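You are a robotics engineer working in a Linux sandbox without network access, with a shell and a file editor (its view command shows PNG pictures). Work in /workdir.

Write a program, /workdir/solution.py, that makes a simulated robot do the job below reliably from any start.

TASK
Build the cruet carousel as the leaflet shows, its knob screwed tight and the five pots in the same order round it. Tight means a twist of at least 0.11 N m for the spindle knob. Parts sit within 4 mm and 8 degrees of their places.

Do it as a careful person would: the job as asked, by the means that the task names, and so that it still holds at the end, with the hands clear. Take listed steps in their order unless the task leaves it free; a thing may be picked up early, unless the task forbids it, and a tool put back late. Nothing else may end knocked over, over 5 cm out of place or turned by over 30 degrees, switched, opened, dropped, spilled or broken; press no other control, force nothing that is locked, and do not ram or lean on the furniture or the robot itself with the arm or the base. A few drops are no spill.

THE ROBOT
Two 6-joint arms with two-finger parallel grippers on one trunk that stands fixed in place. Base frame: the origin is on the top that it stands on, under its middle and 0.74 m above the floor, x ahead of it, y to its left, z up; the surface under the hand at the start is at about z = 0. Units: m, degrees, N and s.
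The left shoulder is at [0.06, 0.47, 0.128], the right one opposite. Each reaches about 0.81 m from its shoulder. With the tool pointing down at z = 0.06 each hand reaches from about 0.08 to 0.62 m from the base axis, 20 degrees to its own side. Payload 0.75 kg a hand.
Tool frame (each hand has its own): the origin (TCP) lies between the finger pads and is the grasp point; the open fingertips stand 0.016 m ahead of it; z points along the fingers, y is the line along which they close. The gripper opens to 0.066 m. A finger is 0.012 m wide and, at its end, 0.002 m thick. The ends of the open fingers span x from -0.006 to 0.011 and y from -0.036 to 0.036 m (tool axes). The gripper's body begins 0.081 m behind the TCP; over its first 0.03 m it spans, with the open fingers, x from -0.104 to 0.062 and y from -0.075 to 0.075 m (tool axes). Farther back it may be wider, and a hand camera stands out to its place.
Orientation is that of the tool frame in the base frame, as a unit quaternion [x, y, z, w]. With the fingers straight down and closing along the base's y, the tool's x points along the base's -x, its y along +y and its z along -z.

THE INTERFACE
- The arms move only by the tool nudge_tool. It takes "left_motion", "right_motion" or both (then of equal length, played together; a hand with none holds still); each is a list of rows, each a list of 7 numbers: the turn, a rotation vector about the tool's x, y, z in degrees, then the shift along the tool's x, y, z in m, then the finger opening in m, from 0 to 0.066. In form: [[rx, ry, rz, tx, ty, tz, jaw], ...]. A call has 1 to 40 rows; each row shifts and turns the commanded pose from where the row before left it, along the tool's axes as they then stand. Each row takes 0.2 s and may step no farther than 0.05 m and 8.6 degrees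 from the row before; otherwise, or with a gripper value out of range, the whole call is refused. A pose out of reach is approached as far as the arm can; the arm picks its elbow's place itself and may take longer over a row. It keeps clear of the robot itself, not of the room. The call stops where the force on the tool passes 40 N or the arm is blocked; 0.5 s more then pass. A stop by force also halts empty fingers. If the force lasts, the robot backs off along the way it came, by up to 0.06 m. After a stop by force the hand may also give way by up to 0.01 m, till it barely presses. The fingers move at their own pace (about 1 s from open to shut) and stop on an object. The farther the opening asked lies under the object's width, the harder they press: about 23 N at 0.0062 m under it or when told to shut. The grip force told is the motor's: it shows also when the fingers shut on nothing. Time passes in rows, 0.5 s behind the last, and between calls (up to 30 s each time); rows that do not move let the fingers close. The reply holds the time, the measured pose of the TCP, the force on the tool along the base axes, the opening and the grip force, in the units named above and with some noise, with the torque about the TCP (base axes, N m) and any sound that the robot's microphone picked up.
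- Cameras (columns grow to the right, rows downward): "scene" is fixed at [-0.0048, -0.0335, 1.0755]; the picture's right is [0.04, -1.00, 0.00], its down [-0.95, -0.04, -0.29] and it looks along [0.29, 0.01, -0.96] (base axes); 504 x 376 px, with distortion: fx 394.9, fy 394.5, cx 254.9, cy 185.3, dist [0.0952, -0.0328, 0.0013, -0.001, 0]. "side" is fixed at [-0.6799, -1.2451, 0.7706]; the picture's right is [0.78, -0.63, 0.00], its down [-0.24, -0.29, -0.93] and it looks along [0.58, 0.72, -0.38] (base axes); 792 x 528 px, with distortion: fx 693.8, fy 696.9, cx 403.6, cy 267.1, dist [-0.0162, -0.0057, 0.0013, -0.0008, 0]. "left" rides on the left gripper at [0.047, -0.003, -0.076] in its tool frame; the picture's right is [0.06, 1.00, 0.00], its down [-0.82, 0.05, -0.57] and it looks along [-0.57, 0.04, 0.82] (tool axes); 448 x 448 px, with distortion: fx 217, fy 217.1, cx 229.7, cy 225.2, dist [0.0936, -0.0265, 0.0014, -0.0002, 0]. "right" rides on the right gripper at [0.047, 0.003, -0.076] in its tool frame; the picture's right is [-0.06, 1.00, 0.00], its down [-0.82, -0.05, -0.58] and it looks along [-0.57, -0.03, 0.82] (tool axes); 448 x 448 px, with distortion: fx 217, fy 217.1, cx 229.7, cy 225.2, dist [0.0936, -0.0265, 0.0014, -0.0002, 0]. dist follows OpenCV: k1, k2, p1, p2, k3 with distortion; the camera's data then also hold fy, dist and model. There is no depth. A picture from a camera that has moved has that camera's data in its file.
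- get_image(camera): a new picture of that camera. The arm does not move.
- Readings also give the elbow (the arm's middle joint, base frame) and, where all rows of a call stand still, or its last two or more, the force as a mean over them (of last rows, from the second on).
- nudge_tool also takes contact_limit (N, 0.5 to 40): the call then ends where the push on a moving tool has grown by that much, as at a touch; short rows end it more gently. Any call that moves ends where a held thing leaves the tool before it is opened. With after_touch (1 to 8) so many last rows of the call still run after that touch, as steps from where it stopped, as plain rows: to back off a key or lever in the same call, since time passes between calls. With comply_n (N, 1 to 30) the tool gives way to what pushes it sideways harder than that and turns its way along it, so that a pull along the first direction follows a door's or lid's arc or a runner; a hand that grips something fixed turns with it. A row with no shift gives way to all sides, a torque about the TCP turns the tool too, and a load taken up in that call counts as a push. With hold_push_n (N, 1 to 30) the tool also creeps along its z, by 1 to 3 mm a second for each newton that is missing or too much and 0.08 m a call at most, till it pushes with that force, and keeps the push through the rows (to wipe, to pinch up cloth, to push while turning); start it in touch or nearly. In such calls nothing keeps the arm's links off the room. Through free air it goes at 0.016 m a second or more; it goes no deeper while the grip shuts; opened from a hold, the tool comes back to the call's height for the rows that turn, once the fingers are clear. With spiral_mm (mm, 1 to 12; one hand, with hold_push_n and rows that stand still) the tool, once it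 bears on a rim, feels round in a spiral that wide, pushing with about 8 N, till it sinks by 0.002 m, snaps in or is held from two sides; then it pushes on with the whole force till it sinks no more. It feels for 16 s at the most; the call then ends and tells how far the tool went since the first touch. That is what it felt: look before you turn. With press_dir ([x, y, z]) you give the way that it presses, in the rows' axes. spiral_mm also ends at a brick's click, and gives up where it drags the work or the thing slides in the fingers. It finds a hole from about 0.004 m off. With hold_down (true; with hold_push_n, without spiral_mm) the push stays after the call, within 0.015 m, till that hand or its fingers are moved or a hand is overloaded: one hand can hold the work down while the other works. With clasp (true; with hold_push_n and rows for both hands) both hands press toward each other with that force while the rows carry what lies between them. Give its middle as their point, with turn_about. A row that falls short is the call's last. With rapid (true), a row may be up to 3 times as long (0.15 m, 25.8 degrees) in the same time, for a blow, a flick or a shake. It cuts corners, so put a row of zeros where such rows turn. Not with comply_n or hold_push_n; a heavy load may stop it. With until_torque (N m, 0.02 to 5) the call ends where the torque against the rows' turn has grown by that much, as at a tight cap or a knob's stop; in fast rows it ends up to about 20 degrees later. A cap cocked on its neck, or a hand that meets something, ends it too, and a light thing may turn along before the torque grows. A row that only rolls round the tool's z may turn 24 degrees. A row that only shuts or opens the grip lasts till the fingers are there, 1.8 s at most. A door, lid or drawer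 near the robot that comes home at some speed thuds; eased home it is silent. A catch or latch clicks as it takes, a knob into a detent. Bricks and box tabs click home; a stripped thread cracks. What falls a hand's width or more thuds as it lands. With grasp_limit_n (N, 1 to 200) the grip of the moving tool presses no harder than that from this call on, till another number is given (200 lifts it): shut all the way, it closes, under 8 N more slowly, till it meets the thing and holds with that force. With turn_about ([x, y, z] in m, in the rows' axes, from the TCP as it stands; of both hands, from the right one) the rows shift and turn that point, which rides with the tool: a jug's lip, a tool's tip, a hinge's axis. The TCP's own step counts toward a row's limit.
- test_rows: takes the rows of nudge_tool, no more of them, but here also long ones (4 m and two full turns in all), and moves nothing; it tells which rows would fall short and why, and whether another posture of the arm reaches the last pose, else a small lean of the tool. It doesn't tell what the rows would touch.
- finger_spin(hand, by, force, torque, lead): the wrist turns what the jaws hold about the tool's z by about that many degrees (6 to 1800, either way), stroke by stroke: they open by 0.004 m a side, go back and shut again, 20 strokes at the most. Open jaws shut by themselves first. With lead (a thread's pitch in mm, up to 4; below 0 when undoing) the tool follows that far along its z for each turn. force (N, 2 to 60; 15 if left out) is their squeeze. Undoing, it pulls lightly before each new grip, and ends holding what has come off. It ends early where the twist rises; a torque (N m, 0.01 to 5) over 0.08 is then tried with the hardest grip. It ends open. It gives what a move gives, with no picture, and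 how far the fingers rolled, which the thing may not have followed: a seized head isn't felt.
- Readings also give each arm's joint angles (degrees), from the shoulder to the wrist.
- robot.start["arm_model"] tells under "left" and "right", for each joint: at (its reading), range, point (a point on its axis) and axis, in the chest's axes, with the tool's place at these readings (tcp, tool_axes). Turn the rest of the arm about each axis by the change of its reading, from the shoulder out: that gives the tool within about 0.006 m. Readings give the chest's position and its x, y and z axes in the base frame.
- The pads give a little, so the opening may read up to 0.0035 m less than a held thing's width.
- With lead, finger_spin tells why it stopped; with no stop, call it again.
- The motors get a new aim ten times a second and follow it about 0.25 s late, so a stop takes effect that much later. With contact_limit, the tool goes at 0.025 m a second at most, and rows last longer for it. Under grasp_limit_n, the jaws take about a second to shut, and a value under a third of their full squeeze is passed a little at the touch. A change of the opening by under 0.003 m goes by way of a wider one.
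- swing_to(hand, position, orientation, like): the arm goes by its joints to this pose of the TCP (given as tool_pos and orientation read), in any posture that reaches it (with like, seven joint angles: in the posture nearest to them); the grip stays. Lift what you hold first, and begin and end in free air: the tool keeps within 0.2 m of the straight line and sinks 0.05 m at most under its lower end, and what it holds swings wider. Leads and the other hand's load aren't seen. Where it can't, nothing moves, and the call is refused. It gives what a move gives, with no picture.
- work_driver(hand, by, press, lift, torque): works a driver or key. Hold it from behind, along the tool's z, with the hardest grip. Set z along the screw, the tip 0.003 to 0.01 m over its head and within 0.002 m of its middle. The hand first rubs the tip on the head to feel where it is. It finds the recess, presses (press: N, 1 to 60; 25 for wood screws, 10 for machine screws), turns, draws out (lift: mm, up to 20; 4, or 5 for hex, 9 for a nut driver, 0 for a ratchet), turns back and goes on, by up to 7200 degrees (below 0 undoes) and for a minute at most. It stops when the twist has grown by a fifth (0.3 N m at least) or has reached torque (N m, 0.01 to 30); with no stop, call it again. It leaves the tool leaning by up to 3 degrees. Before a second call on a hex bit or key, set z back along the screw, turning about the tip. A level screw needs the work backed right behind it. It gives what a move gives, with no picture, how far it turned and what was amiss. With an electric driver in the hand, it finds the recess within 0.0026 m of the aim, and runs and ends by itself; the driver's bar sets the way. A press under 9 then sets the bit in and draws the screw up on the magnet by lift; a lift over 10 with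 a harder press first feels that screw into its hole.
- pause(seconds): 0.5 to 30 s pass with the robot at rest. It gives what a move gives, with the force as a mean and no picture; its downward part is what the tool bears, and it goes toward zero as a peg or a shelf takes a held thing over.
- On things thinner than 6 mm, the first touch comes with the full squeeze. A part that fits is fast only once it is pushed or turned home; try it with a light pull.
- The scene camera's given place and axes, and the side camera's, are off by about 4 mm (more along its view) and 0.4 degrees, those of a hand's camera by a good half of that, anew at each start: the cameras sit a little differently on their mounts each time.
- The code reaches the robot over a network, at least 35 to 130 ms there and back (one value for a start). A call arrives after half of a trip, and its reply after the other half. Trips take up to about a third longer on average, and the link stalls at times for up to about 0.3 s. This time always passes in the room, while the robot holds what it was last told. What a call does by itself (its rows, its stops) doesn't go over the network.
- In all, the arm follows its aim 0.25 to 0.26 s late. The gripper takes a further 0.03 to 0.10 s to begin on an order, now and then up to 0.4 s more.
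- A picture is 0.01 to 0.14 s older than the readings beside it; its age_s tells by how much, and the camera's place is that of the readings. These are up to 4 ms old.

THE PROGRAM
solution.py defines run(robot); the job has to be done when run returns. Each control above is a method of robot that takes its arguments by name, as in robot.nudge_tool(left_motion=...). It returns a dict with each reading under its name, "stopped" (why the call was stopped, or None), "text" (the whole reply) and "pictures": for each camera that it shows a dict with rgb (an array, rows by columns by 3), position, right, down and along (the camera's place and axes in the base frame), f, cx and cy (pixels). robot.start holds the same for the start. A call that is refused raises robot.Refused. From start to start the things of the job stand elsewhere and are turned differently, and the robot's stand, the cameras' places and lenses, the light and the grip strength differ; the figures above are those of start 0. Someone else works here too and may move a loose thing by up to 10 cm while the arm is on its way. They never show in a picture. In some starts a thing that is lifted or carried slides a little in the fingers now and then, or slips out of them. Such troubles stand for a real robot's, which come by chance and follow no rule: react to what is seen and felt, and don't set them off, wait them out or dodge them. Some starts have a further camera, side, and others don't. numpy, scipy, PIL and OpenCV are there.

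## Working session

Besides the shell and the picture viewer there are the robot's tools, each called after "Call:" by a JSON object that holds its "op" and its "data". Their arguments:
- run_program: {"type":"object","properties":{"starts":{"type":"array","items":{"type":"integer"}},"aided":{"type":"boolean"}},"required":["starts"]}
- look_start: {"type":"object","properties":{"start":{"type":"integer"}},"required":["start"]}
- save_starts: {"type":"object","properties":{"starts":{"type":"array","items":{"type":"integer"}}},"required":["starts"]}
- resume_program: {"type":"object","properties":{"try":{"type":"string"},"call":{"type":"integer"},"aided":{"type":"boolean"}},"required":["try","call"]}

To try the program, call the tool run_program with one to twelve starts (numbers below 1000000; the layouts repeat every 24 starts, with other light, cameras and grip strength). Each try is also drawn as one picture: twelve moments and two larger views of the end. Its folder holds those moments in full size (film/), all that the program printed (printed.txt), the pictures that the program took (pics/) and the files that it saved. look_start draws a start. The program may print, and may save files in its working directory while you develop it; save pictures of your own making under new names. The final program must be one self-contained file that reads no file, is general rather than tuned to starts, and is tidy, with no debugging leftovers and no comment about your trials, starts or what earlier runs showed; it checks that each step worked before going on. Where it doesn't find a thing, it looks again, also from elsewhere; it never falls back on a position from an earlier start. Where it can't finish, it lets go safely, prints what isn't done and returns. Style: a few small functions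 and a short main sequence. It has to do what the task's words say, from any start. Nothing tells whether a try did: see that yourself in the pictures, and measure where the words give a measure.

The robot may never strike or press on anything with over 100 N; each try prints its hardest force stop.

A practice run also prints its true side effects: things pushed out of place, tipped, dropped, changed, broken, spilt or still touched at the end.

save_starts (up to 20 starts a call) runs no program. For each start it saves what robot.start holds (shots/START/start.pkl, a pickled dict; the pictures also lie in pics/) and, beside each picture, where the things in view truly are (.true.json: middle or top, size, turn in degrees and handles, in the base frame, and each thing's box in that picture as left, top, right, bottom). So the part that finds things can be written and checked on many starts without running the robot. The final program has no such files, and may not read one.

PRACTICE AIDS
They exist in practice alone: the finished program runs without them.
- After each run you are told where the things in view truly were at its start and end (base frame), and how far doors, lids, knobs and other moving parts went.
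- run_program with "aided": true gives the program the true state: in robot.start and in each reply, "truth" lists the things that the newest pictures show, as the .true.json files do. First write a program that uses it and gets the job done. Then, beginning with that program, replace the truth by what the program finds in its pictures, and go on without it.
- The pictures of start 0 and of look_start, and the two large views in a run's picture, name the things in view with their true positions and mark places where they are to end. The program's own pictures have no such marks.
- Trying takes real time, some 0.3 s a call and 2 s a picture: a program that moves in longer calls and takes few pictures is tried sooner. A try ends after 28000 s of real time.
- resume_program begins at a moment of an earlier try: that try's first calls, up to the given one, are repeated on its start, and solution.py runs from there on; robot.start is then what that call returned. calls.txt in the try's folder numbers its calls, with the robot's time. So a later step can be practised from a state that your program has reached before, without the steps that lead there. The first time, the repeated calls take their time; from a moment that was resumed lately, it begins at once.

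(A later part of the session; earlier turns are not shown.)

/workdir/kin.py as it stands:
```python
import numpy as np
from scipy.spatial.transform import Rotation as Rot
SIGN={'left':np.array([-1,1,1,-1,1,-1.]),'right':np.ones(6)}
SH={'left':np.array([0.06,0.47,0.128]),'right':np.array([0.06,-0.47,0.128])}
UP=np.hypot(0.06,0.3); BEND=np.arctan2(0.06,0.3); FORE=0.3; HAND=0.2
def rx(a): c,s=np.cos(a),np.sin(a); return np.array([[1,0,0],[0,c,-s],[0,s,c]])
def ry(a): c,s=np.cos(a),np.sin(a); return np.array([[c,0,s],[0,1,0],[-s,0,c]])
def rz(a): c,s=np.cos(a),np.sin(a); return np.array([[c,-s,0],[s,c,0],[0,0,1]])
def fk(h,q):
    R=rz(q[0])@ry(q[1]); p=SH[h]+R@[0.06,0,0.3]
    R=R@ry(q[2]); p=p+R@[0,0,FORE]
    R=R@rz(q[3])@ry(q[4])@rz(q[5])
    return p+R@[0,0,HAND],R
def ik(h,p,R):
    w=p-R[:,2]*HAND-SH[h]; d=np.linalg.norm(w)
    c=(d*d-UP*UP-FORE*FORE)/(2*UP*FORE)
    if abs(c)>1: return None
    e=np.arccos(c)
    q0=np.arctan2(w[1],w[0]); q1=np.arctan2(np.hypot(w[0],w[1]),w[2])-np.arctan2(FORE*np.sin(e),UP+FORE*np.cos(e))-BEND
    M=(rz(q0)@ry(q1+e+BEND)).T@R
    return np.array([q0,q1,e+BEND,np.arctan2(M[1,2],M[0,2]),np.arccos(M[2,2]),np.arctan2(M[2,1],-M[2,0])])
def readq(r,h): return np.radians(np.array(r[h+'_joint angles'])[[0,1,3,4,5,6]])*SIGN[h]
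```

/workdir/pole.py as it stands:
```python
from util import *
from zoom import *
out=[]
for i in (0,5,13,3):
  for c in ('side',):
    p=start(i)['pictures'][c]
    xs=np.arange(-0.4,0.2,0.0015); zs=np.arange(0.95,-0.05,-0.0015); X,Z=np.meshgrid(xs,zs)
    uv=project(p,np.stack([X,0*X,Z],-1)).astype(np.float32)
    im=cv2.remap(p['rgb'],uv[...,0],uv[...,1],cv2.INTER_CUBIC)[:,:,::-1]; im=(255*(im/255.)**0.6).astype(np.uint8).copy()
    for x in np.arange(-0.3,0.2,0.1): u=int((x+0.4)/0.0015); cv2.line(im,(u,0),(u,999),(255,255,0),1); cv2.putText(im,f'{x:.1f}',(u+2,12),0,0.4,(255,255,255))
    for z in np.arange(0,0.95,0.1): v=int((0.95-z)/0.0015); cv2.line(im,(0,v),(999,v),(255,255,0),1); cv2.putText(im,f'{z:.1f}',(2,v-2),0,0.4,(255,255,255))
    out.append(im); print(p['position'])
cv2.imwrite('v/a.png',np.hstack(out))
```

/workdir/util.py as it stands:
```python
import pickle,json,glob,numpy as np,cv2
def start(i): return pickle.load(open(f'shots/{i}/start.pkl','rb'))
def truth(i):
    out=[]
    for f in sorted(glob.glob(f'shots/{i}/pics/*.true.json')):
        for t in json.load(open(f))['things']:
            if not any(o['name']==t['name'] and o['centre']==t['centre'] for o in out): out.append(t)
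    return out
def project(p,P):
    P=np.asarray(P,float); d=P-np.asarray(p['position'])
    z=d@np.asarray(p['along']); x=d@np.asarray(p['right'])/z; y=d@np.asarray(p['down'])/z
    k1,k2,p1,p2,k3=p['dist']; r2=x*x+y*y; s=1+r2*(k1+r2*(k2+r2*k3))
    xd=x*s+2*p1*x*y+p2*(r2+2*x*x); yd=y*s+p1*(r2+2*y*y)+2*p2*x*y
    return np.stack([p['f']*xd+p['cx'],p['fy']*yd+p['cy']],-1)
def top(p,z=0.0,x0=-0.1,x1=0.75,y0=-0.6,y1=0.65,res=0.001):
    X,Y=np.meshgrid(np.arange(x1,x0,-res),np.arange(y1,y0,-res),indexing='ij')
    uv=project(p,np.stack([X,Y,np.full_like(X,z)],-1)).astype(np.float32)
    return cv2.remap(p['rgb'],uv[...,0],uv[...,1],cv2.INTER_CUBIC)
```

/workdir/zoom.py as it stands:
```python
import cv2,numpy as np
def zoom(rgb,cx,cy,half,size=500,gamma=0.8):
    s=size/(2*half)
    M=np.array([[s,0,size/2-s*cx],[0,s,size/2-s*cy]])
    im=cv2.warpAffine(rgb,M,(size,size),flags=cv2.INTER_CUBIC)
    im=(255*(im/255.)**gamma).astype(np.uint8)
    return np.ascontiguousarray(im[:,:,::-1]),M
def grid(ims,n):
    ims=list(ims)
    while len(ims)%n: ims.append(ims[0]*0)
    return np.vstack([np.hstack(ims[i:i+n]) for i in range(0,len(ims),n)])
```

```bash
cd /workdir && cat vis0.py && cat fitbase.py && cat fitkin.py
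```

```text
import numpy as np,cv2
from scipy.spatial.transform import Rotation as Rot
from scipy.ndimage import map_coordinates,gaussian_filter1d
from kin import *
def campose(p):
    R=np.array([p['right'],p['down'],p['along']]).T; u,_,v=np.linalg.svd(R); return np.array(p['position'],float),u@v
def proj(p,C):
    z=np.maximum(C[...,2],1e-3); x=np.clip(C[...,0]/z,-1.5,1.5); y=np.clip(C[...,1]/z,-1.5,1.5)
    k1,k2,p1,p2,k3=p['dist']; r2=np.minimum(x*x+y*y,2.2); s=1+r2*(k1+r2*(k2+r2*k3))
    return np.stack([p['f']*(x*s+2*p1*x*y+p2*(r2+2*x*x))+p['cx'],p['fy']*(y*s+p1*(r2+2*y*y)+2*p2*x*y)+p['cy']],-1)
def ring(r,z,n=48,c=(0,0)):
    a=np.arange(n)*2*np.pi/n; return np.stack([c[0]+r*np.cos(a),c[1]+r*np.sin(a),np.full(n,z)],1)
def lathe(prof,n=48,c=(0,0)): return np.vstack([ring(r,z,n,c) for r,z in prof])
def prism(x0,x1,yz): return np.array([[x,y,z] for x in (x0,x1) for y,z in yz])
def outline(p,C,sizes,step=2.5,union=True):
    """C: camera-frame vertices; returns (a,b,t,part) of the outline samples"""
    z=np.maximum(C[:,2],1e-3); n2=(C[:,:2]/z[:,None]*p['f']).astype(np.float32)
    hulls=[];o=0
    for s in sizes:
        hulls.append(o+cv2.convexHull(n2[o:o+s],returnPoints=False).ravel()); o+=s
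    A=[];B=[];T=[];K=[]
    for k,h in enumerate(hulls):
        b=np.roll(h,-1); ln=np.minimum(np.linalg.norm(n2[b]-n2[h],axis=1),600); cum=np.r_[0,np.cumsum(ln)]
        s=np.arange(step/2,cum[-1],step); i=np.searchsorted(cum,s,'right')-1
        A.append(h[i]);B.append(b[i]);T.append((s-cum[i])/ln[i]);K.append(np.full(len(s),k))
    A,B,T,K=map(np.concatenate,(A,B,T,K))
    if union:
        pt=n2[A]*(1-T[:,None])+n2[B]*T[:,None]; d=n2[B]-n2[A]; d/=np.linalg.norm(d,axis=1)[:,None]
        pt=pt+1.5*np.stack([d[:,1],-d[:,0]],1); keep=np.ones(len(A),bool)
        for k,h in enumerate(hulls):
            v=n2[h]; near=np.flatnonzero((pt>v.min(0)).all(1)&(pt<v.max(0)).all(1)&(K!=k))
            e=np.roll(v,-1,0)-v; w=pt[near,None]-v
            keep[near[(e[:,0]*w[...,1]-e[:,1]*w[...,0]>=0).all(1)]]=False
        A,B,T,K=A[keep],B[keep],T[keep],K[keep]
    return A,B,T,K
def pts(C,A,B,T): return C[A]*(1-T[:,None])+C[B]*T[:,None]
def normals(p,C,A,B,T):
    u=proj(p,pts(C,A,B,T)); d=proj(p,pts(C,A,B,T+1e-3))-u; d/=np.linalg.norm(d,axis=1)[:,None]+1e-12
    return u,np.stack([d[:,1],-d[:,0]],1)
def search(img,u,n,reach,sign=1,ok=None):
    s=np.arange(-reach-1.5,reach+1.51,0.5); q=u[:,None]+s[None,:,None]*n[:,None]
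    if img.ndim==2:
        g=-sign*gaussian_filter1d(map_coordinates(img,[q[...,1],q[...,0]],order=1,mode='nearest'),1.5,axis=1,order=1)
    else:
        g=np.sqrt(sum(gaussian_filter1d(map_coordinates(img[...,c],[q[...,1],q[...,0]],order=1,mode='nearest'),1.5,axis=1,order=1)**2 for c in range(3)))
    w=g*np.exp(-0.5*(s/(reach*1.2))**2)
    i=np.argmax(w[:,3:-3],1)+3; r=np.arange(len(u)); a,b,c=g[r,i-1],g[r,i],g[r,i+1]
    off=s[i]+0.5*np.clip(0.5*(a-c)/np.minimum(a-2*b+c,-1e-9),-1,1)
    good=(u>3).all(1)&(u<np.array(img.shape[1::-1])-4).all(1)
    if ok is not None: good&=map_coordinates(ok.astype(np.float32),[u[:,1],u[:,0]],order=0,mode='nearest')>0.5
    return off,b*good
def fingers_open(shape=(448,448)):
    m=np.ones(shape,np.uint8)
    cv2.fillPoly(m,[np.array([[0,215],[160,168],[172,205],[80,448],[0,448]]),np.array([[448,215],[295,165],[290,205],[380,448],[448,448]])],0)
    return m
import pickle,sys
from vis0 import *
from zoom import *
from scipy.optimize import least_squares
np.set_printoptions(precision=2,suppress=True,linewidth=200)
L=pickle.load(open('runs/005_start0/log.pkl','rb'))
P=[l for l in L if l['kind']=='pic' and l['h']!='scene']
names='h r1 r2 t w hb hp s0 s1 hm ch sr sh st'.split()
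g0=np.array([16,64.1,84.1,5.4,7.3,27.5,37.4,3.8,5.5,33,2.5,6,92,3.])
def model(g):
    h,r1,r2,t,w,hb,hp,s0,s1,hm,ch,sr,sh,st=g/1000
    forks=[]
    for k in range(6):
        for r in (r1,r2):
            for q in (prism(r-t/2,r+t/2,[(-w,h),(w,h),(w,hb),(-w,hb)]),prism(r-t/2,r+t/2,[(s0,hb),(w,hb),(w,hp),(s1,hp),(s0,hm)]),prism(r-t/2,r+t/2,[(-s0,hb),(-w,hb),(-w,hp),(-s1,hp),(-s0,hm)])):
                forks.append(q@rz(k*np.pi/3).T)
    disc=[lathe([(0.1,0.0),(0.1,h-ch),(0.1-ch,h)],120)]
    sp=[lathe([(sr,h),(sr,sh)],24),lathe([(st,sh),(st,0.102)],24)]
    return forks,disc,sp
O=np.array([0.29,-0.037,0]);RO=rz(np.radians(-93))
def tocam(l,x,V):
    c,R=campose(l['pic']); tcp=np.array(l['r'][l['h']+'_tool_pos']); dR=Rot.from_rotvec(x[:3]).as_matrix()
    c=tcp+x[3:]+dR@(c-tcp); R=dR@R
    return (V@RO.T+O-c)@R
def feats(rgb):
    f=cv2.GaussianBlur(rgb.astype(np.float32),(0,0),0.6); s=f.sum(2)+30
    return (f[...,0]-f[...,2])/s*3,(f[...,1]-f[...,0])/s*8,np.log(f+20)
idx=[0,1,2,3,4,5,6,7,8,9,10,11,22,23,24,25]
F={i:feats(P[i]['pic']['rgb']) for i in idx}
X={i:np.zeros(6) for i in idx}; g=g0.copy(); ok=fingers_open()
def match(i,x,g,reach,which):
    l=P[i]; M=model(g); out=[]
    for m in which:
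        V=np.vstack(M[m]); C=tocam(l,x,V); A,B,T,K=outline(l['pic'],C,[len(v) for v in M[m]],step=[2,4,3][m])
        u,n=normals(l['pic'],C,A,B,T)
        off,st=search(F[i][m if reach>2.2 else 2],u,n,reach,ok=ok)
        if m==1:
            z=pts(V,A,B,T)[:,2]; st=st*(z>0.005)
        k=st>0.02
        out.append((m,A[k],B[k],T[k],u[k]+n[k]*off[k,None],n[k],np.sqrt(np.minimum(st[k],0.1)/0.1)))
    return out
def res(i,x,Vs,mt):
    return np.concatenate([w*((proj(P[i]['pic'],tocam(P[i],x,pts(Vs[m],A,B,T)))-e)*n).sum(1) for m,A,B,T,e,n,w in mt])
def single(i,reaches):
    Vs=[np.vstack(m) for m in model(g)]
    for reach,which in reaches:
        mt=match(i,X[i],g,reach,which)
        X[i]=least_squares(lambda x:np.r_[res(i,x,Vs,mt),x[:3]/0.06,x[3:]/0.008],X[i],loss='cauchy',f_scale=max(0.6,reach/5),x_scale=[.01]*3+[.001]*3).x
for i in idx: single(i,[(20,[1]),(12,[1]),(10,[0,1]),(8,[0,1]),(6,[0,1]),(4,[0,1]),(3,[0,1])])
for it,reach in enumerate([3,3,3,3,2,2,2,2]):
    mts={i:match(i,X[i],g,reach,[0,1]+([2] if it>0 else [])) for i in idx}
    for _ in range(3):
        n=len(g)+6*len(idx); H=np.zeros((n,n)); b=np.zeros(n)
        Vs=[np.vstack(m) for m in model(g)]; Vg=[[np.vstack(m) for m in model(g+0.01*e)] for e in np.eye(len(g))]
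        for j,i in enumerate(idx):
            r=res(i,X[i],Vs,mts[i]); J=np.stack([(res(i,X[i],V,mts[i])-r)/0.01 for V in Vg]+[(res(i,X[i]+1e-5*e,Vs,mts[i])-r)/1e-5 for e in np.eye(6)],1)
            w=1/(1+(r/0.5)**2); ii=np.r_[np.arange(len(g)),len(g)+6*j+np.arange(6)]
            H[np.ix_(ii,ii)]+=J.T@(J*w[:,None]); b[ii]+=J.T@(w*r)
        H[np.arange(len(g)),np.arange(len(g))]+=1
        d=-np.linalg.solve(H,b); g=g+d[:len(g)]
        for j,i in enumerate(idx): X[i]=X[i]+d[len(g)+6*j:][:6]
    print(dict(zip(names,g.round(2).tolist())))
ims=[]
for i in idx:
    l=P[i]; print(i,l['h'],np.degrees(readq(l['r'],l['h'])),'rot',np.degrees(X[i][:3]),'pos',X[i][3:]*1000)
    im,Mz=zoom(l['pic']['rgb'],224,140,150,400)
    for m in model(g):
        C=tocam(l,X[i],np.vstack(m)); A,B,T,K=outline(l['pic'],C,[len(v) for v in m]); 
        for u in proj(l['pic'],pts(C,A,B,T))@Mz[:,:2].T+Mz[:,2]:
            if 0<=u[0]<399 and 0<=u[1]<399: im[int(u[1]+.5),int(u[0]+.5)]=(255,0,255)
    ims.append(im)
cv2.imwrite('v/a.png',grid(ims,4))
pickle.dump((X,g),open('basefit.pkl','wb'))
import pickle
from vis0 import *
from scipy.optimize import least_squares
np.set_printoptions(precision=2,suppress=True,linewidth=200)
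L=pickle.load(open('runs/005_start0/log.pkl','rb'))
P=[l for l in L if l['kind']=='pic' and l['h']!='scene']
X={**pickle.load(open('basefit.pkl','rb'))[0],**pickle.load(open('platfit.pkl','rb'))[0]}
for h in ('left','right'):
    idx=[i for i in X if P[i]['h']==h and i not in (11,20)]
    def res(x):
        out=[]
        for i in idx:
            l=P[i]; p=np.array(l['r'][h+'_tool_pos']); Q=Rot.from_quat(l['r'][h+'_orientation']).as_matrix(); q=ik(h,p,Q)
            if abs(q[3]-readq(l['r'],h)[3])>1: q=readq(l['r'],h)
            p0,R0=fk(h,q); p1,R1=fk(h,q+x[:6]); p1=p1+R1@x[6:9]; R1=R1@Rot.from_rotvec(x[9:12]).as_matrix()
            out.append(np.r_[np.degrees(Rot.from_matrix(R1@R0.T).as_rotvec()-X[i][:3])/0.2,(p1-p0-X[i][3:]+[0,0,x[12]])*1000/0.5])
        return np.array(out)
    s=least_squares(lambda x:np.r_[res(x).ravel(),x[:6]/0.04,x[6:9]/0.002,x[9:12]/0.005,x[12]/0.002],np.zeros(13))
    print(h,np.degrees(s.x[:6]),s.x[6:9]*1000,np.degrees(s.x[9:12]),s.x[12]*1000)
    print(np.c_[idx,res(s.x)*([0.2]*3+[0.5]*3)])
bad=False
for l in L:
    if l['kind']!='move': continue
    h=l['h']
    if l['r']['stopped']: bad=True
    if h=='left' and bad: continue
    q=ik(h,np.array(l['r'][h+'_tool_pos']),Rot.from_quat(l['r'][h+'_orientation']).as_matrix())
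    print(h[0],np.degrees(l['q']).round(0),''.join('+' if d>0.03 else '-' if d<-0.03 else '.' for d in l['q']-l['q0']),np.degrees(q-l['q']),l['n'])
```

View /workdir/start0/pics/000_scene.png

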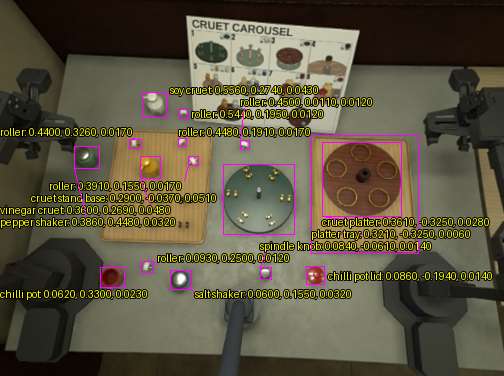

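View /workdir/start0/pics/000_side.png

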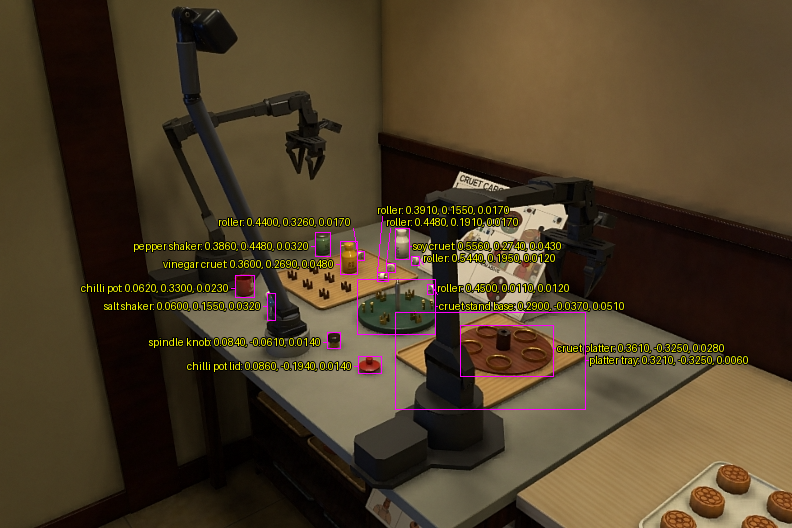

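```bash
cd /workdir && python3 -c "
from util import *
import pickle
s=start(3)
print({k:v for k,v in s.items() if k not in('pictures','text','arm_model')})
print(s['arm_model']['left'])
p=s['pictures']['left']; print({k:v for k,v in p.items() if k!='rgb'})
import json
print(set(json.dumps([start(i)['arm_model'][h]['joints'][0]['point'] for h in ('left','right')]) if 'joints' in start(i)['arm_model']['left'] else '' for i in range(24)))
for t in truth(22): print({k:v for k,v in t.items() if k not in ('box',)})
"

```

```text
{'stopped': None, 't': 0.0, 'left_tool_pos': [0.2852, 0.3068, 0.3459], 'left_orientation': [0.0, 1.0, 0.003, -0.003], 'left_ft_force': [0.6, -0.7, -0.5], 'left_torque': [-0.01, -0.02, -0.02], 'left_grip_width': 0.0662, 'left_grasp_force': 0.0, 'left_joint angles': [35.9, -11.0, 0.0, 79.2, 0.0, 112.3, 35.9], 'left_elbow': [0.0618, 0.4703, 0.4365], 'right_tool_pos': [0.3957, -0.4696, 0.2047], 'right_orientation': [0.001, 1.0, 0.0, -0.005], 'right_ft_force': [-0.7, 0.3, -0.7], 'right_torque': [0.01, 0.04, -0.02], 'right_grip_width': 0.066, 'right_grasp_force': 0.1, 'right_joint angles': [0.1, -3.9, 0.0, 99.1, 0.0, 85.4, 0.1], 'right_elbow': [0.1001, -0.4705, 0.4317], 'chest position': [0.0001, 0.0003, 0.128], 'chest axes': [[1.0, 0.0, 0.0], [0.0, 1.0, 0.0], [0.0, 0.0, 1.0]]}
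{'at': [35.94, -11.0, 0.0, 79.17, -0.02, 112.29, 35.91], 'range': [[-175.0, 175.0], [-104.0, 70.0], [0.0, 0.0], [2.0, 178.0], [-175.0, 175.0], [-105.0, 126.0], [-175.0, 175.0]], 'point': [[0.06, 0.47, -0.048], [0.06, 0.47, 0.0], [0.06, 0.47, 0.0], [0.061, 0.4693, 0.3059], [0.2113, 0.3603, 0.3802], [0.2865, 0.3058, 0.4174], [0.2858, 0.3064, 0.3127]], 'axis': [[0.0, 0.0, -1.0], [0.5869, 0.8097, 0.0], [0.0, 0.0, 0.0], [0.5869, 0.8097, 0.0], [-0.7516, 0.5448, -0.3718], [0.5868, 0.8098, 0.0004], [0.0064, -0.0051, 1.0]], 'slides': [False, False, False, False, False, False, False], 'tcp': [0.2853, 0.3069, 0.2177], 'tool_axes': [[-1.0, -0.0005, 0.0056], [-0.0005, 1.0, 0.0051], [-0.0056, 0.0051, -1.0]]}
{'position': array([0.238 , 0.3026, 0.4224]), 'right': array([-0.0599,  0.9982,  0.0059]), 'down': array([0.8201, 0.0458, 0.5705]), 'along': array([ 0.5692,  0.039 , -0.8214]), 'f': 217.0, 'cx': 229.7, 'cy': 225.2, 'fy': 217.1, 'dist': array([ 0.0936, -0.0265,  0.0014, -0.0002,  0.    ]), 'model': 'radial', 'age_s': 0.029}
{''}
{'name': 'cruet stand base', 'centre': [0.305, -0.061, 0.051], 'size': [0.2, 0.2, 0.102], 'yaw': -90.0, 'tilt': 0, 'foot_top_z': [0.0, 0.102]}
{'name': 'roller', 'centre': [0.22, 0.052, 0.012], 'size': [0.03, 0.024, 0.024], 'yaw': 166.0, 'tilt': 162, 'foot_top_z': [-0.003, 0.027]}
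{'name': 'roller', 'centre': [0.467, 0.054, 0.012], 'size': [0.03, 0.024, 0.024], 'yaw': 36.0, 'tilt': 135, 'foot_top_z': [-0.006, 0.029]}
{'name': 'roller', 'centre': [0.079, -0.044, 0.012], 'size': [0.03, 0.024, 0.024], 'yaw': -65.0, 'tilt': 10, 'foot_top_z': [-0.003, 0.026]}
{'name': 'roller', 'centre': [0.303, 0.468, 0.012], 'size': [0.03, 0.024, 0.024], 'yaw': -87.0, 'tilt': 10, 'foot_top_z': [-0.003, 0.026]}
{'name': 'roller', 'centre': [0.236, 0.172, 0.017], 'size': [0.03, 0.024, 0.024], 'yaw': -1.0, 'tilt': 10, 'foot_top_z': [0.002, 0.031]}
{'name': 'roller', 'centre': [0.409, 0.414, 0.012], 'size': [0.03, 0.024, 0.024], 'yaw': -113.0, 'tilt': 10, 'foot_top_z': [-0.003, 0.026]}
{'name': 'cruet platter', 'centre': [0.361, -0.325, 0.028], 'size': [0.22, 0.22, 0.046], 'yaw': -90.0, 'tilt': 0, 'foot_top_z': [0.005, 0.051]}
{'name': 'soy cruet', 'centre': [0.337, 0.296, 0.048], 'size': [0.048, 0.046, 0.086], 'yaw': -153.0, 'tilt': 0, 'foot_top_z': [0.005, 0.091]}
{'name': 'vinegar cruet', 'centre': [0.443, 0.206, 0.048], 'size': [0.048, 0.046, 0.086], 'yaw': 67.0, 'tilt': 0, 'foot_top_z': [0.005, 0.091]}
{'name': 'salt shaker', 'centre': [0.517, 0.438, 0.032], 'size': [0.046, 0.046, 0.064], 'yaw': -133.0, 'tilt': 0, 'foot_top_z': [0.0, 0.064]}
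{'name': 'pepper shaker', 'centre': [0.404, 0.353, 0.028], 'size': [0.046, 0.046, 0.064], 'yaw': -118.0, 'tilt': 91, 'foot_top_z': [0.001, 0.054]}
{'name': 'chilli pot', 'centre': [0.558, 0.314, 0.023], 'size': [0.046, 0.046, 0.046], 'yaw': -155.0, 'tilt': 0, 'foot_top_z': [0.0, 0.046]}
{'name': 'chilli pot lid', 'centre': [0.09, -0.298, 0.014], 'size': [0.047, 0.047, 0.028], 'yaw': 25.0, 'tilt': 0, 'foot_top_z': [0.0, 0.028]}
{'name': 'spindle knob', 'centre': [0.188, -0.448, 0.019], 'size': [0.03, 0.03, 0.028], 'yaw': -39.0, 'tilt': 0, 'foot_top_z': [0.005, 0.033]}
{'name': 'cruet carousel leaflet', 'centre': [0.603, -0.015, 0.133], 'size': [0.42, 0.193, 0.265], 'yaw': -94.0, 'tilt': 0, 'foot_top_z': [0.0, 0.265]}
```

```bash
cd /workdir && python3 -c "
from util import *
from zoom import grid
ims=[]
for i in range(12):
    s=start(i); im=top(s['pictures']['scene'],0.01,-0.1,0.75,-0.55,0.65,0.0024)[:,:,::-1].copy()
    cv2.putText(im,str(i),(5,20),0,0.7,(0,255,255),2); ims.append(im)
cv2.imwrite('v/a.png',grid(ims,3))
ims=[]
for i in range(12,24):
    s=start(i); im=top(s['pictures']['scene'],0.01,-0.1,0.75,-0.55,0.65,0.0024)[:,:,::-1].copy()
    cv2.putText(im,str(i),(5,20),0,0.7,(0,255,255),2); ims.append(im)
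cv2.imwrite('v/b.png',grid(ims,3))
"

```

```text
(no output)
```

View /workdir/v/a.png

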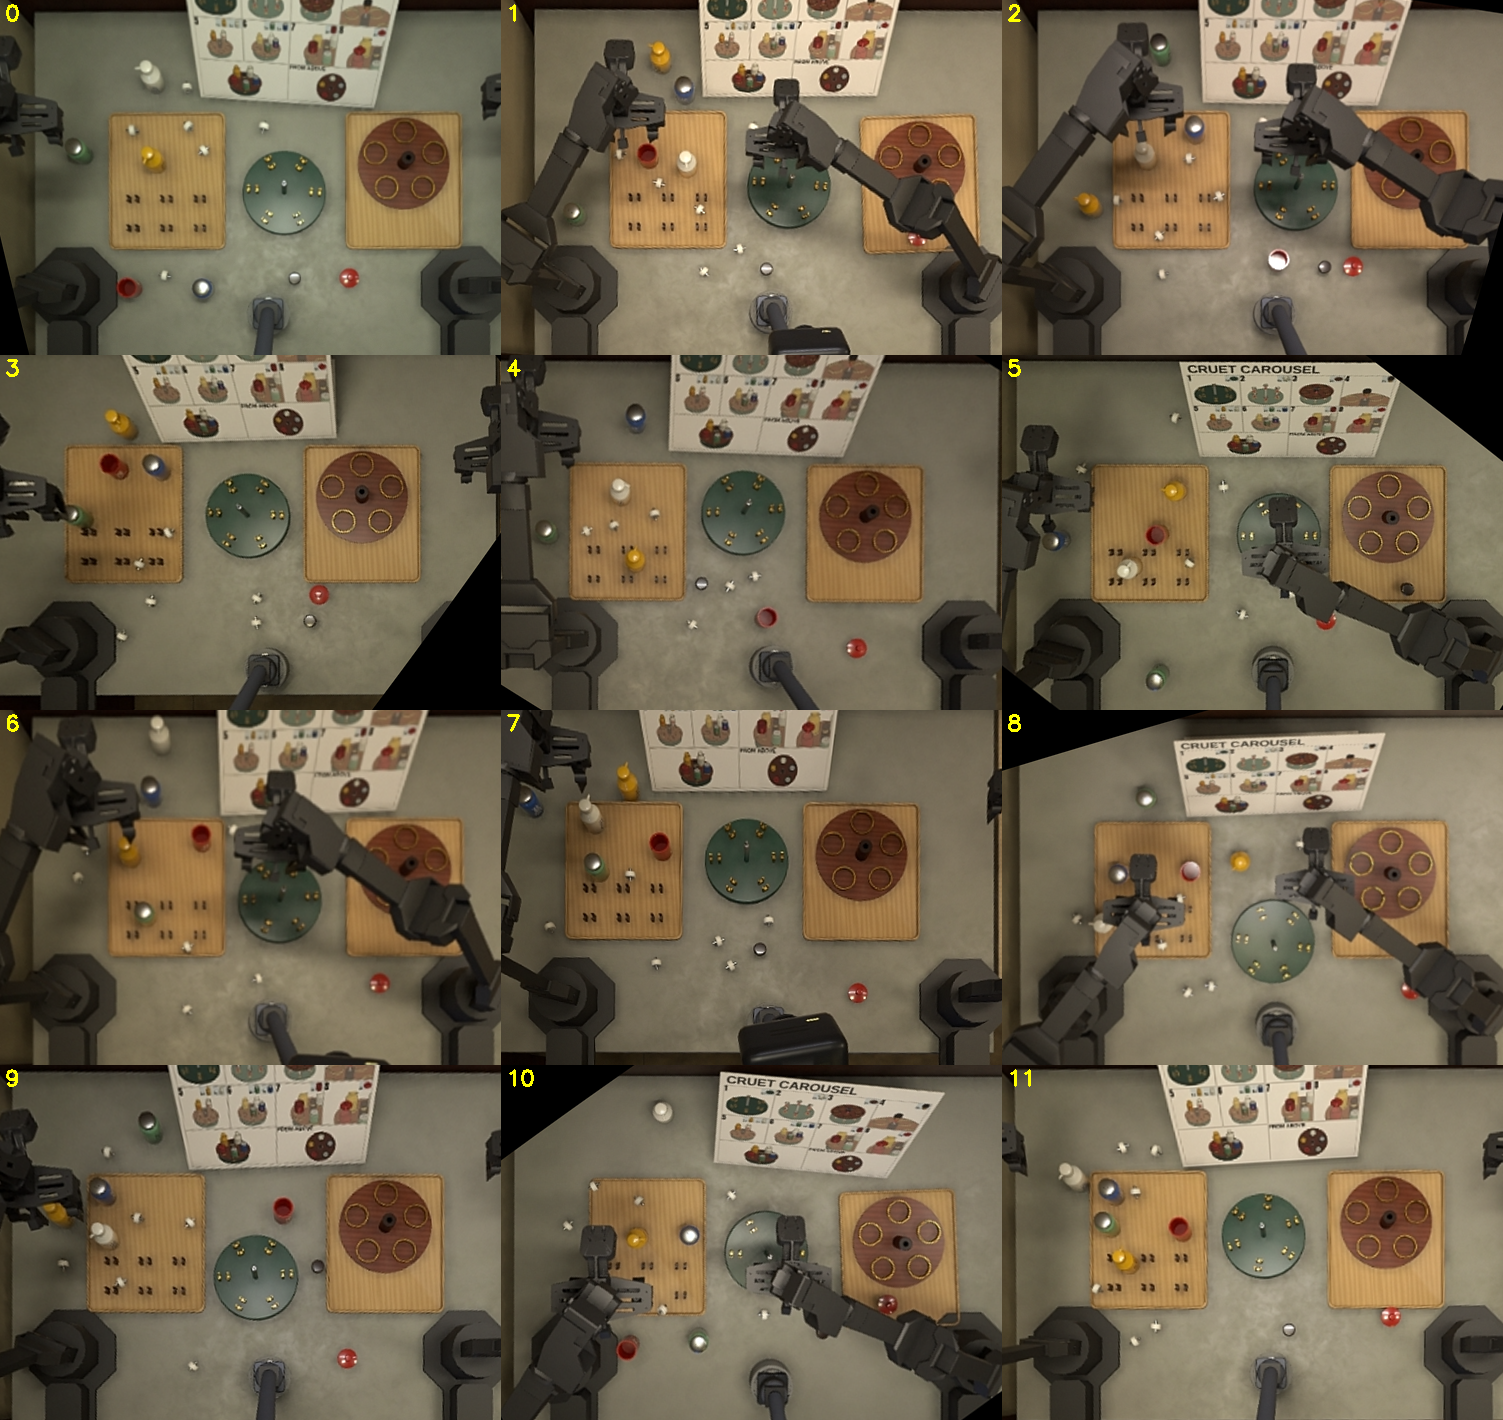

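View /workdir/v/b.png

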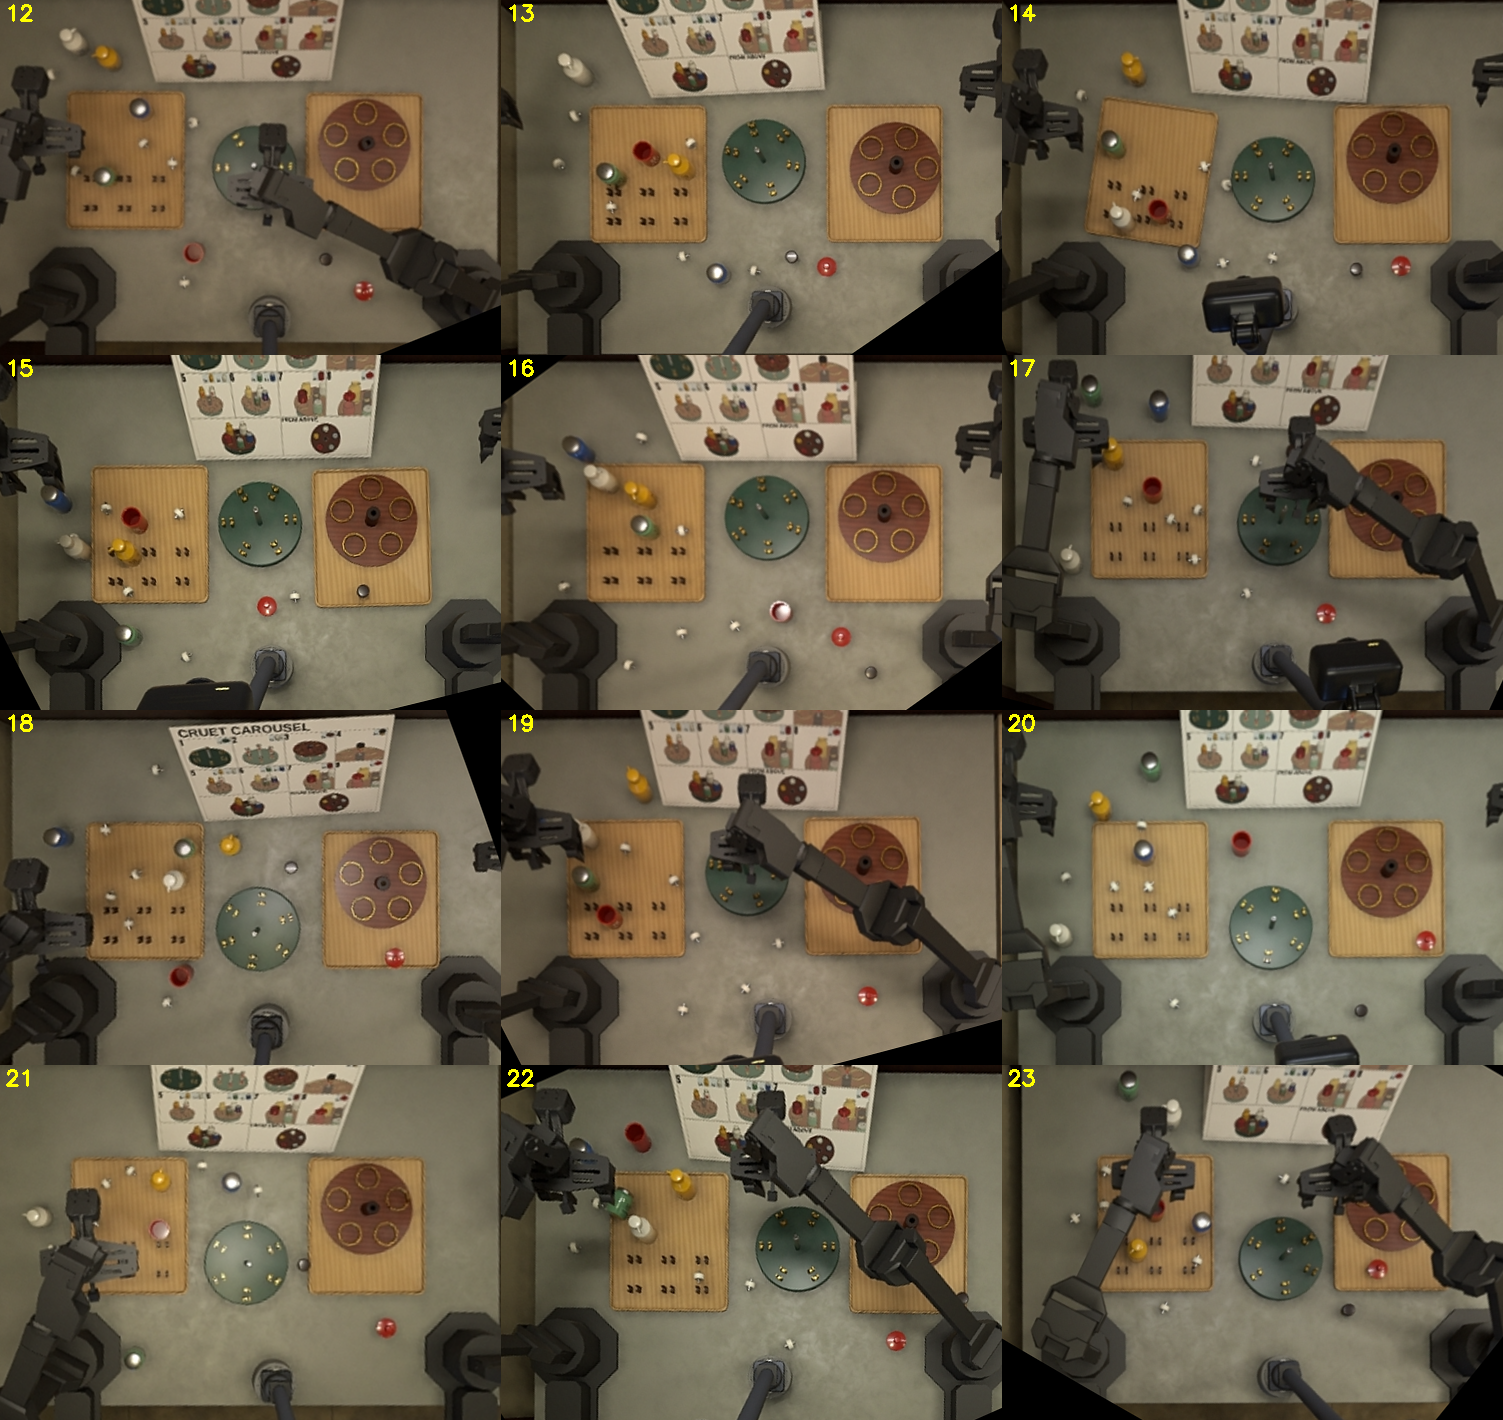

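```bash
cd /workdir && cat rect.py && python3 -c "
import pickle,numpy as np
for f in ('runs/005_start0/log.pkl','runs/006_start0/log.pkl'):
    L=pickle.load(open(f,'rb'))
    A=np.array([(l['n'],l['dt']) for l in L if l['kind']=='move']); print(np.polyfit(A[:,0],A[:,1],1),A.mean(0))
from util import *
print(set(str(np.round(np.array([start(i)['arm_model'][h]['point'][1] for h in ('left','right')])+start(i)['chest position'],2).tolist()) for i in range(24)))
L=pickle.load(open('runs/006_start0/log.pkl','rb'))
P=[l for l in L if l['kind']=='pic']
from zoom import grid
cv2.imwrite('v/a.png',grid([p['pic']['rgb'][:,:,::-1] for p in P[10:18]],4))
"

```

```text
import pickle
from vis0 import *
from zoom import *
L=pickle.load(open('runs/006_start0/log.pkl','rb'))
P=[l for l in L if l['kind']=='pic']
L5=pickle.load(open('runs/005_start0/log.pkl','rb'))
P5=[l for l in L5 if l['kind']=='pic' and l['h']!='scene']
CAL={'left':([-1.3,0.4,-0.09,3.25,-0.22,-1.46],[2.31,1.31,0.43],[-.21,-.04,-.02]),'right':([1.6,-0.12,1.44,-2.19,-2.52,-0.62],[1.65,-0.9,-1.9],[.34,-.51,0])}
def tool(r,h):
    q=readq(r,h); p0,R0=fk(h,q); p1,R1=fk(h,q+np.radians(CAL[h][0]))
    return np.array(r[h+'_tool_pos'])+p1-p0,R1@R0.T@Rot.from_quat(r[h+'_orientation']).as_matrix()
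def cam(l):
    h=l['h']; c,R=campose(l['pic']); p=np.array(l['r'][h+'_tool_pos']); Q=Rot.from_quat(l['r'][h+'_orientation']).as_matrix()
    p1,R1=tool(l['r'],h)
    return p1+R1@(Q.T@(c-p)+np.array(CAL[h][1])/1000),R1@Rot.from_rotvec(np.radians(CAL[h][2])).as_matrix()@Q.T@R
def rect(l,o,ex,ey,xr,yr,res,gr):
    c,R=cam(l); xs=np.arange(*xr,res); ys=np.arange(*yr,res)
    X=o+xs[None,:,None]*ex+ys[:,None,None]*ey
    uv=proj(l['pic'],(X-c)@R).astype(np.float32)
    im=cv2.remap(l['pic']['rgb'],uv[...,0],uv[...,1],cv2.INTER_CUBIC)[:,:,::-1]; im=(255*(im/255.)**0.6).astype(np.uint8).copy(); ov=im.copy()
    for x in np.arange(np.ceil(xr[0]/gr)*gr,xr[1],gr): u=int(round((x-xr[0])/res)); cv2.line(ov,(u,0),(u,999),(255,255,0),1); cv2.putText(im,f'{x*1000:.0f}',(u+1,10),0,0.33,(255,255,255))
    for y in np.arange(np.ceil(yr[0]/gr)*gr,yr[1],gr): v=int(round((y-yr[0])/res)); cv2.line(ov,(0,v),(999,v),(255,255,0),1); cv2.putText(im,f'{y*1000:.0f}',(1,v-1),0,0.33,(255,255,255))
    return cv2.addWeighted(im,0.7,ov,0.3,0)
if __name__=='__main__':
    out=[]
    p,R=tool(P[0]['r'],'left'); out.append(rect(P[0],p,R[:,0],R[:,2],(-0.13,0.09),(-0.22,0.03),0.0005,0.02))
    p,R=tool(P[4]['r'],'left'); out.append(rect(P[4],p-0.017*R[:,1],R[:,0],R[:,2],(-0.055,0.055),(-0.1,0.025),0.00025,0.01))
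    p,R=tool(P[1]['r'],'left'); out.append(rect(P[1],p-0.01*R[:,0],R[:,1],R[:,2],(-0.11,0.11),(-0.22,0.03),0.0005,0.02))
    p,R=tool(P[3]['r'],'left'); out.append(rect(P[3],p-0.005*R[:,0],R[:,1],R[:,2],(-0.055,0.055),(-0.1,0.025),0.00025,0.01))
    cv2.imwrite('v/a.png',np.hstack([o[:500,:440] for o in out]))
[0.17210172 0.87952343] [6.62921348 2.02042244]
[0.1717289  0.74949737] [4.984375   1.60545863]
{'[[0.06, 0.47, 0.13], [0.06, -0.47, 0.13]]'}
```

View /workdir/v/a.png

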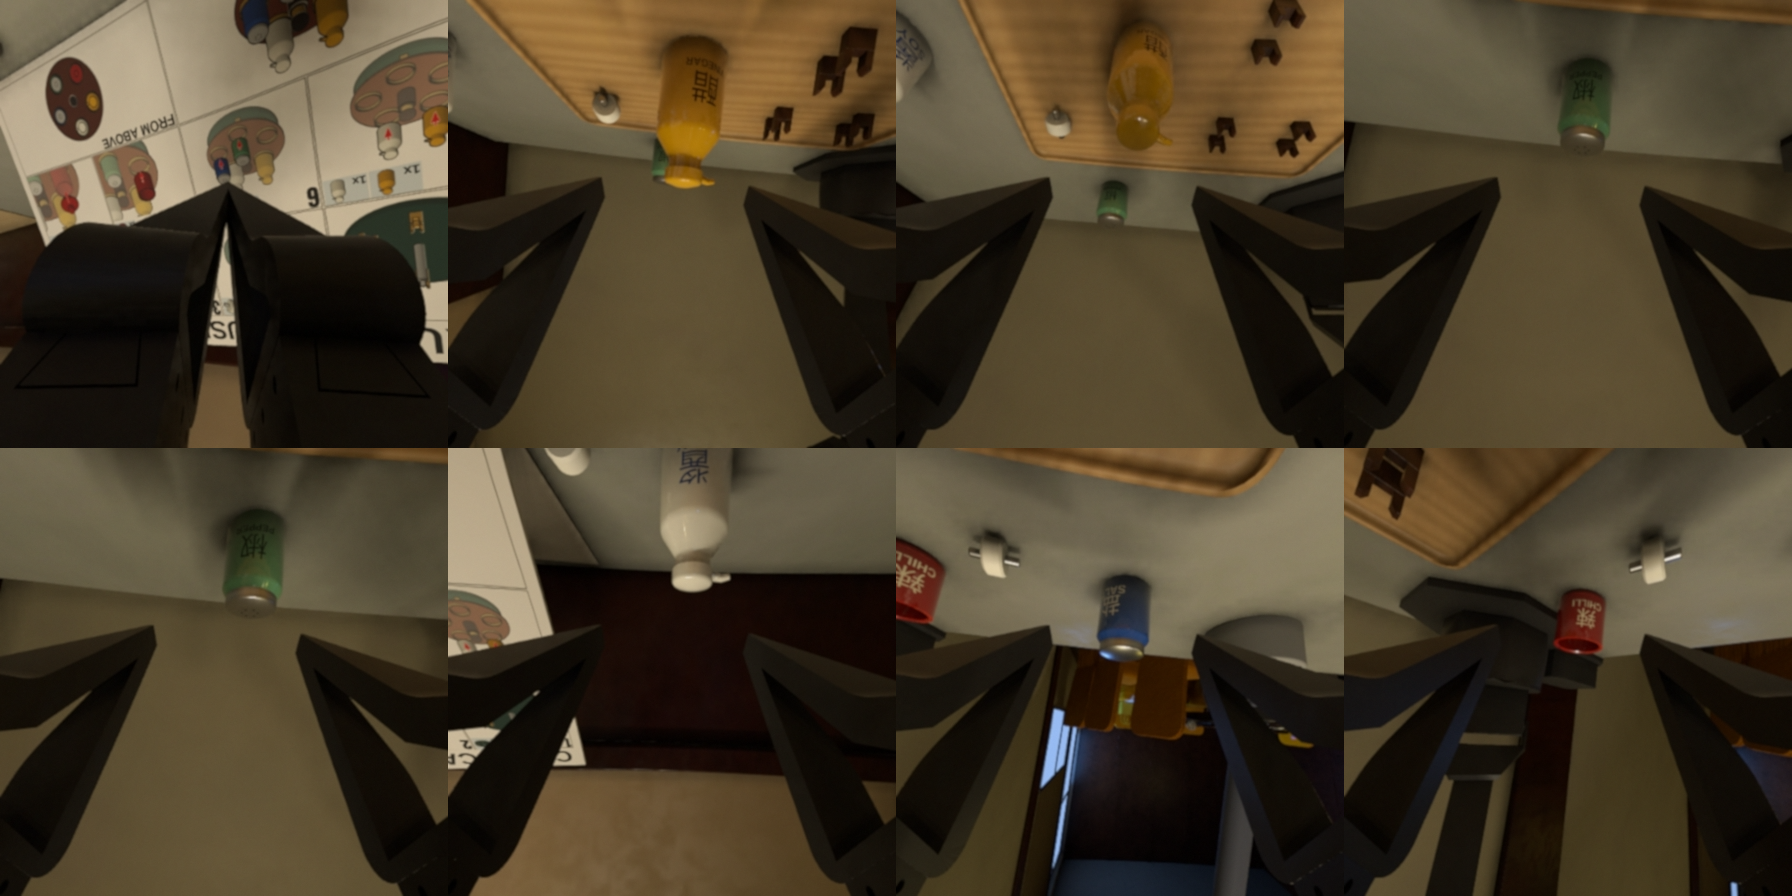

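```bash
cd /workdir && mkdir -p src old && mv t1.py t2.py fitbase.py fitplat.py fitkin.py fitsmall.py pole.py basefit.pkl platfit.pkl old/ && python3 -c "
from util import *
from zoom import grid
ims=[]
for i in (0,9,15,20):
    s=start(i); im=top(s['pictures']['scene'],0.018,0.12,0.52,0.05,0.5,0.001)[:,:,::-1].copy()
    for x in np.arange(0.15,0.52,0.05): cv2.putText(im,'%.2f'%x,(0,int((0.52-x)*1000)+3),0,0.35,(0,255,255)); im[int((0.52-x)*1000),::3]=255
    for y in np.arange(0.1,0.5,0.05): cv2.putText(im,'%.2f'%y,(int((0.5-y)*1000)-10,10),0,0.35,(0,255,255)); im[::3,int((0.5-y)*1000)]=255
    ims.append(im); print([(t['name'],t['centre'],t['yaw'],t['size']) for t in truth(i) if 'tray' in t['name'] or 'crad' in t['name']])
cv2.imwrite('v/a.png',grid(ims,4))
print(set(t['name'] for i in range(24) for t in truth(i)))
print([(i,t['name'],t['centre'],t['yaw'],t['size']) for i in range(24) for t in truth(i) if 'tray' in t['name'] and 'platter' not in t['name']])
"

```

```text
[('platter tray', [0.321, -0.325, 0.006], -90.0, [0.28, 0.33, 0.012])]
[('platter tray', [0.321, -0.275, 0.006], -90.0, [0.28, 0.33, 0.012])]
[('platter tray', [0.311, -0.239, 0.006], -89.0, [0.28, 0.33, 0.012])]
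[('platter tray', [0.321, -0.275, 0.006], -90.0, [0.28, 0.33, 0.012])]
{'salt shaker', 'platter tray', 'cruet stand base', 'chilli pot lid', 'roller', 'cruet platter', 'vinegar cruet', 'spindle knob', 'roller tray', 'pepper shaker', 'soy cruet', 'chilli pot', 'cruet carousel leaflet'}
[(1, 'roller tray', [0.321, 0.245, 0.013], -90.0, [0.28, 0.33, 0.026]), (2, 'roller tray', [0.321, 0.245, 0.013], -90.0, [0.28, 0.33, 0.026]), (5, 'roller tray', [0.321, 0.295, 0.013], -90.0, [0.28, 0.33, 0.026]), (6, 'roller tray', [0.321, 0.245, 0.013], -90.0, [0.28, 0.33, 0.026]), (7, 'roller tray', [0.371, 0.345, 0.013], -90.0, [0.28, 0.33, 0.026]), (8, 'roller tray', [0.321, 0.295, 0.013], -90.0, [0.28, 0.33, 0.026]), (10, 'roller tray', [0.321, 0.295, 0.013], -90.0, [0.28, 0.33, 0.026]), (12, 'roller tray', [0.371, 0.345, 0.013], -90.0, [0.28, 0.33, 0.026]), (17, 'roller tray', [0.371, 0.295, 0.013], -90.0, [0.28, 0.33, 0.026]), (19, 'roller tray', [0.321, 0.345, 0.013], -90.0, [0.28, 0.33, 0.026]), (23, 'roller tray', [0.371, 0.295, 0.013], -90.0, [0.28, 0.33, 0.026])]
```

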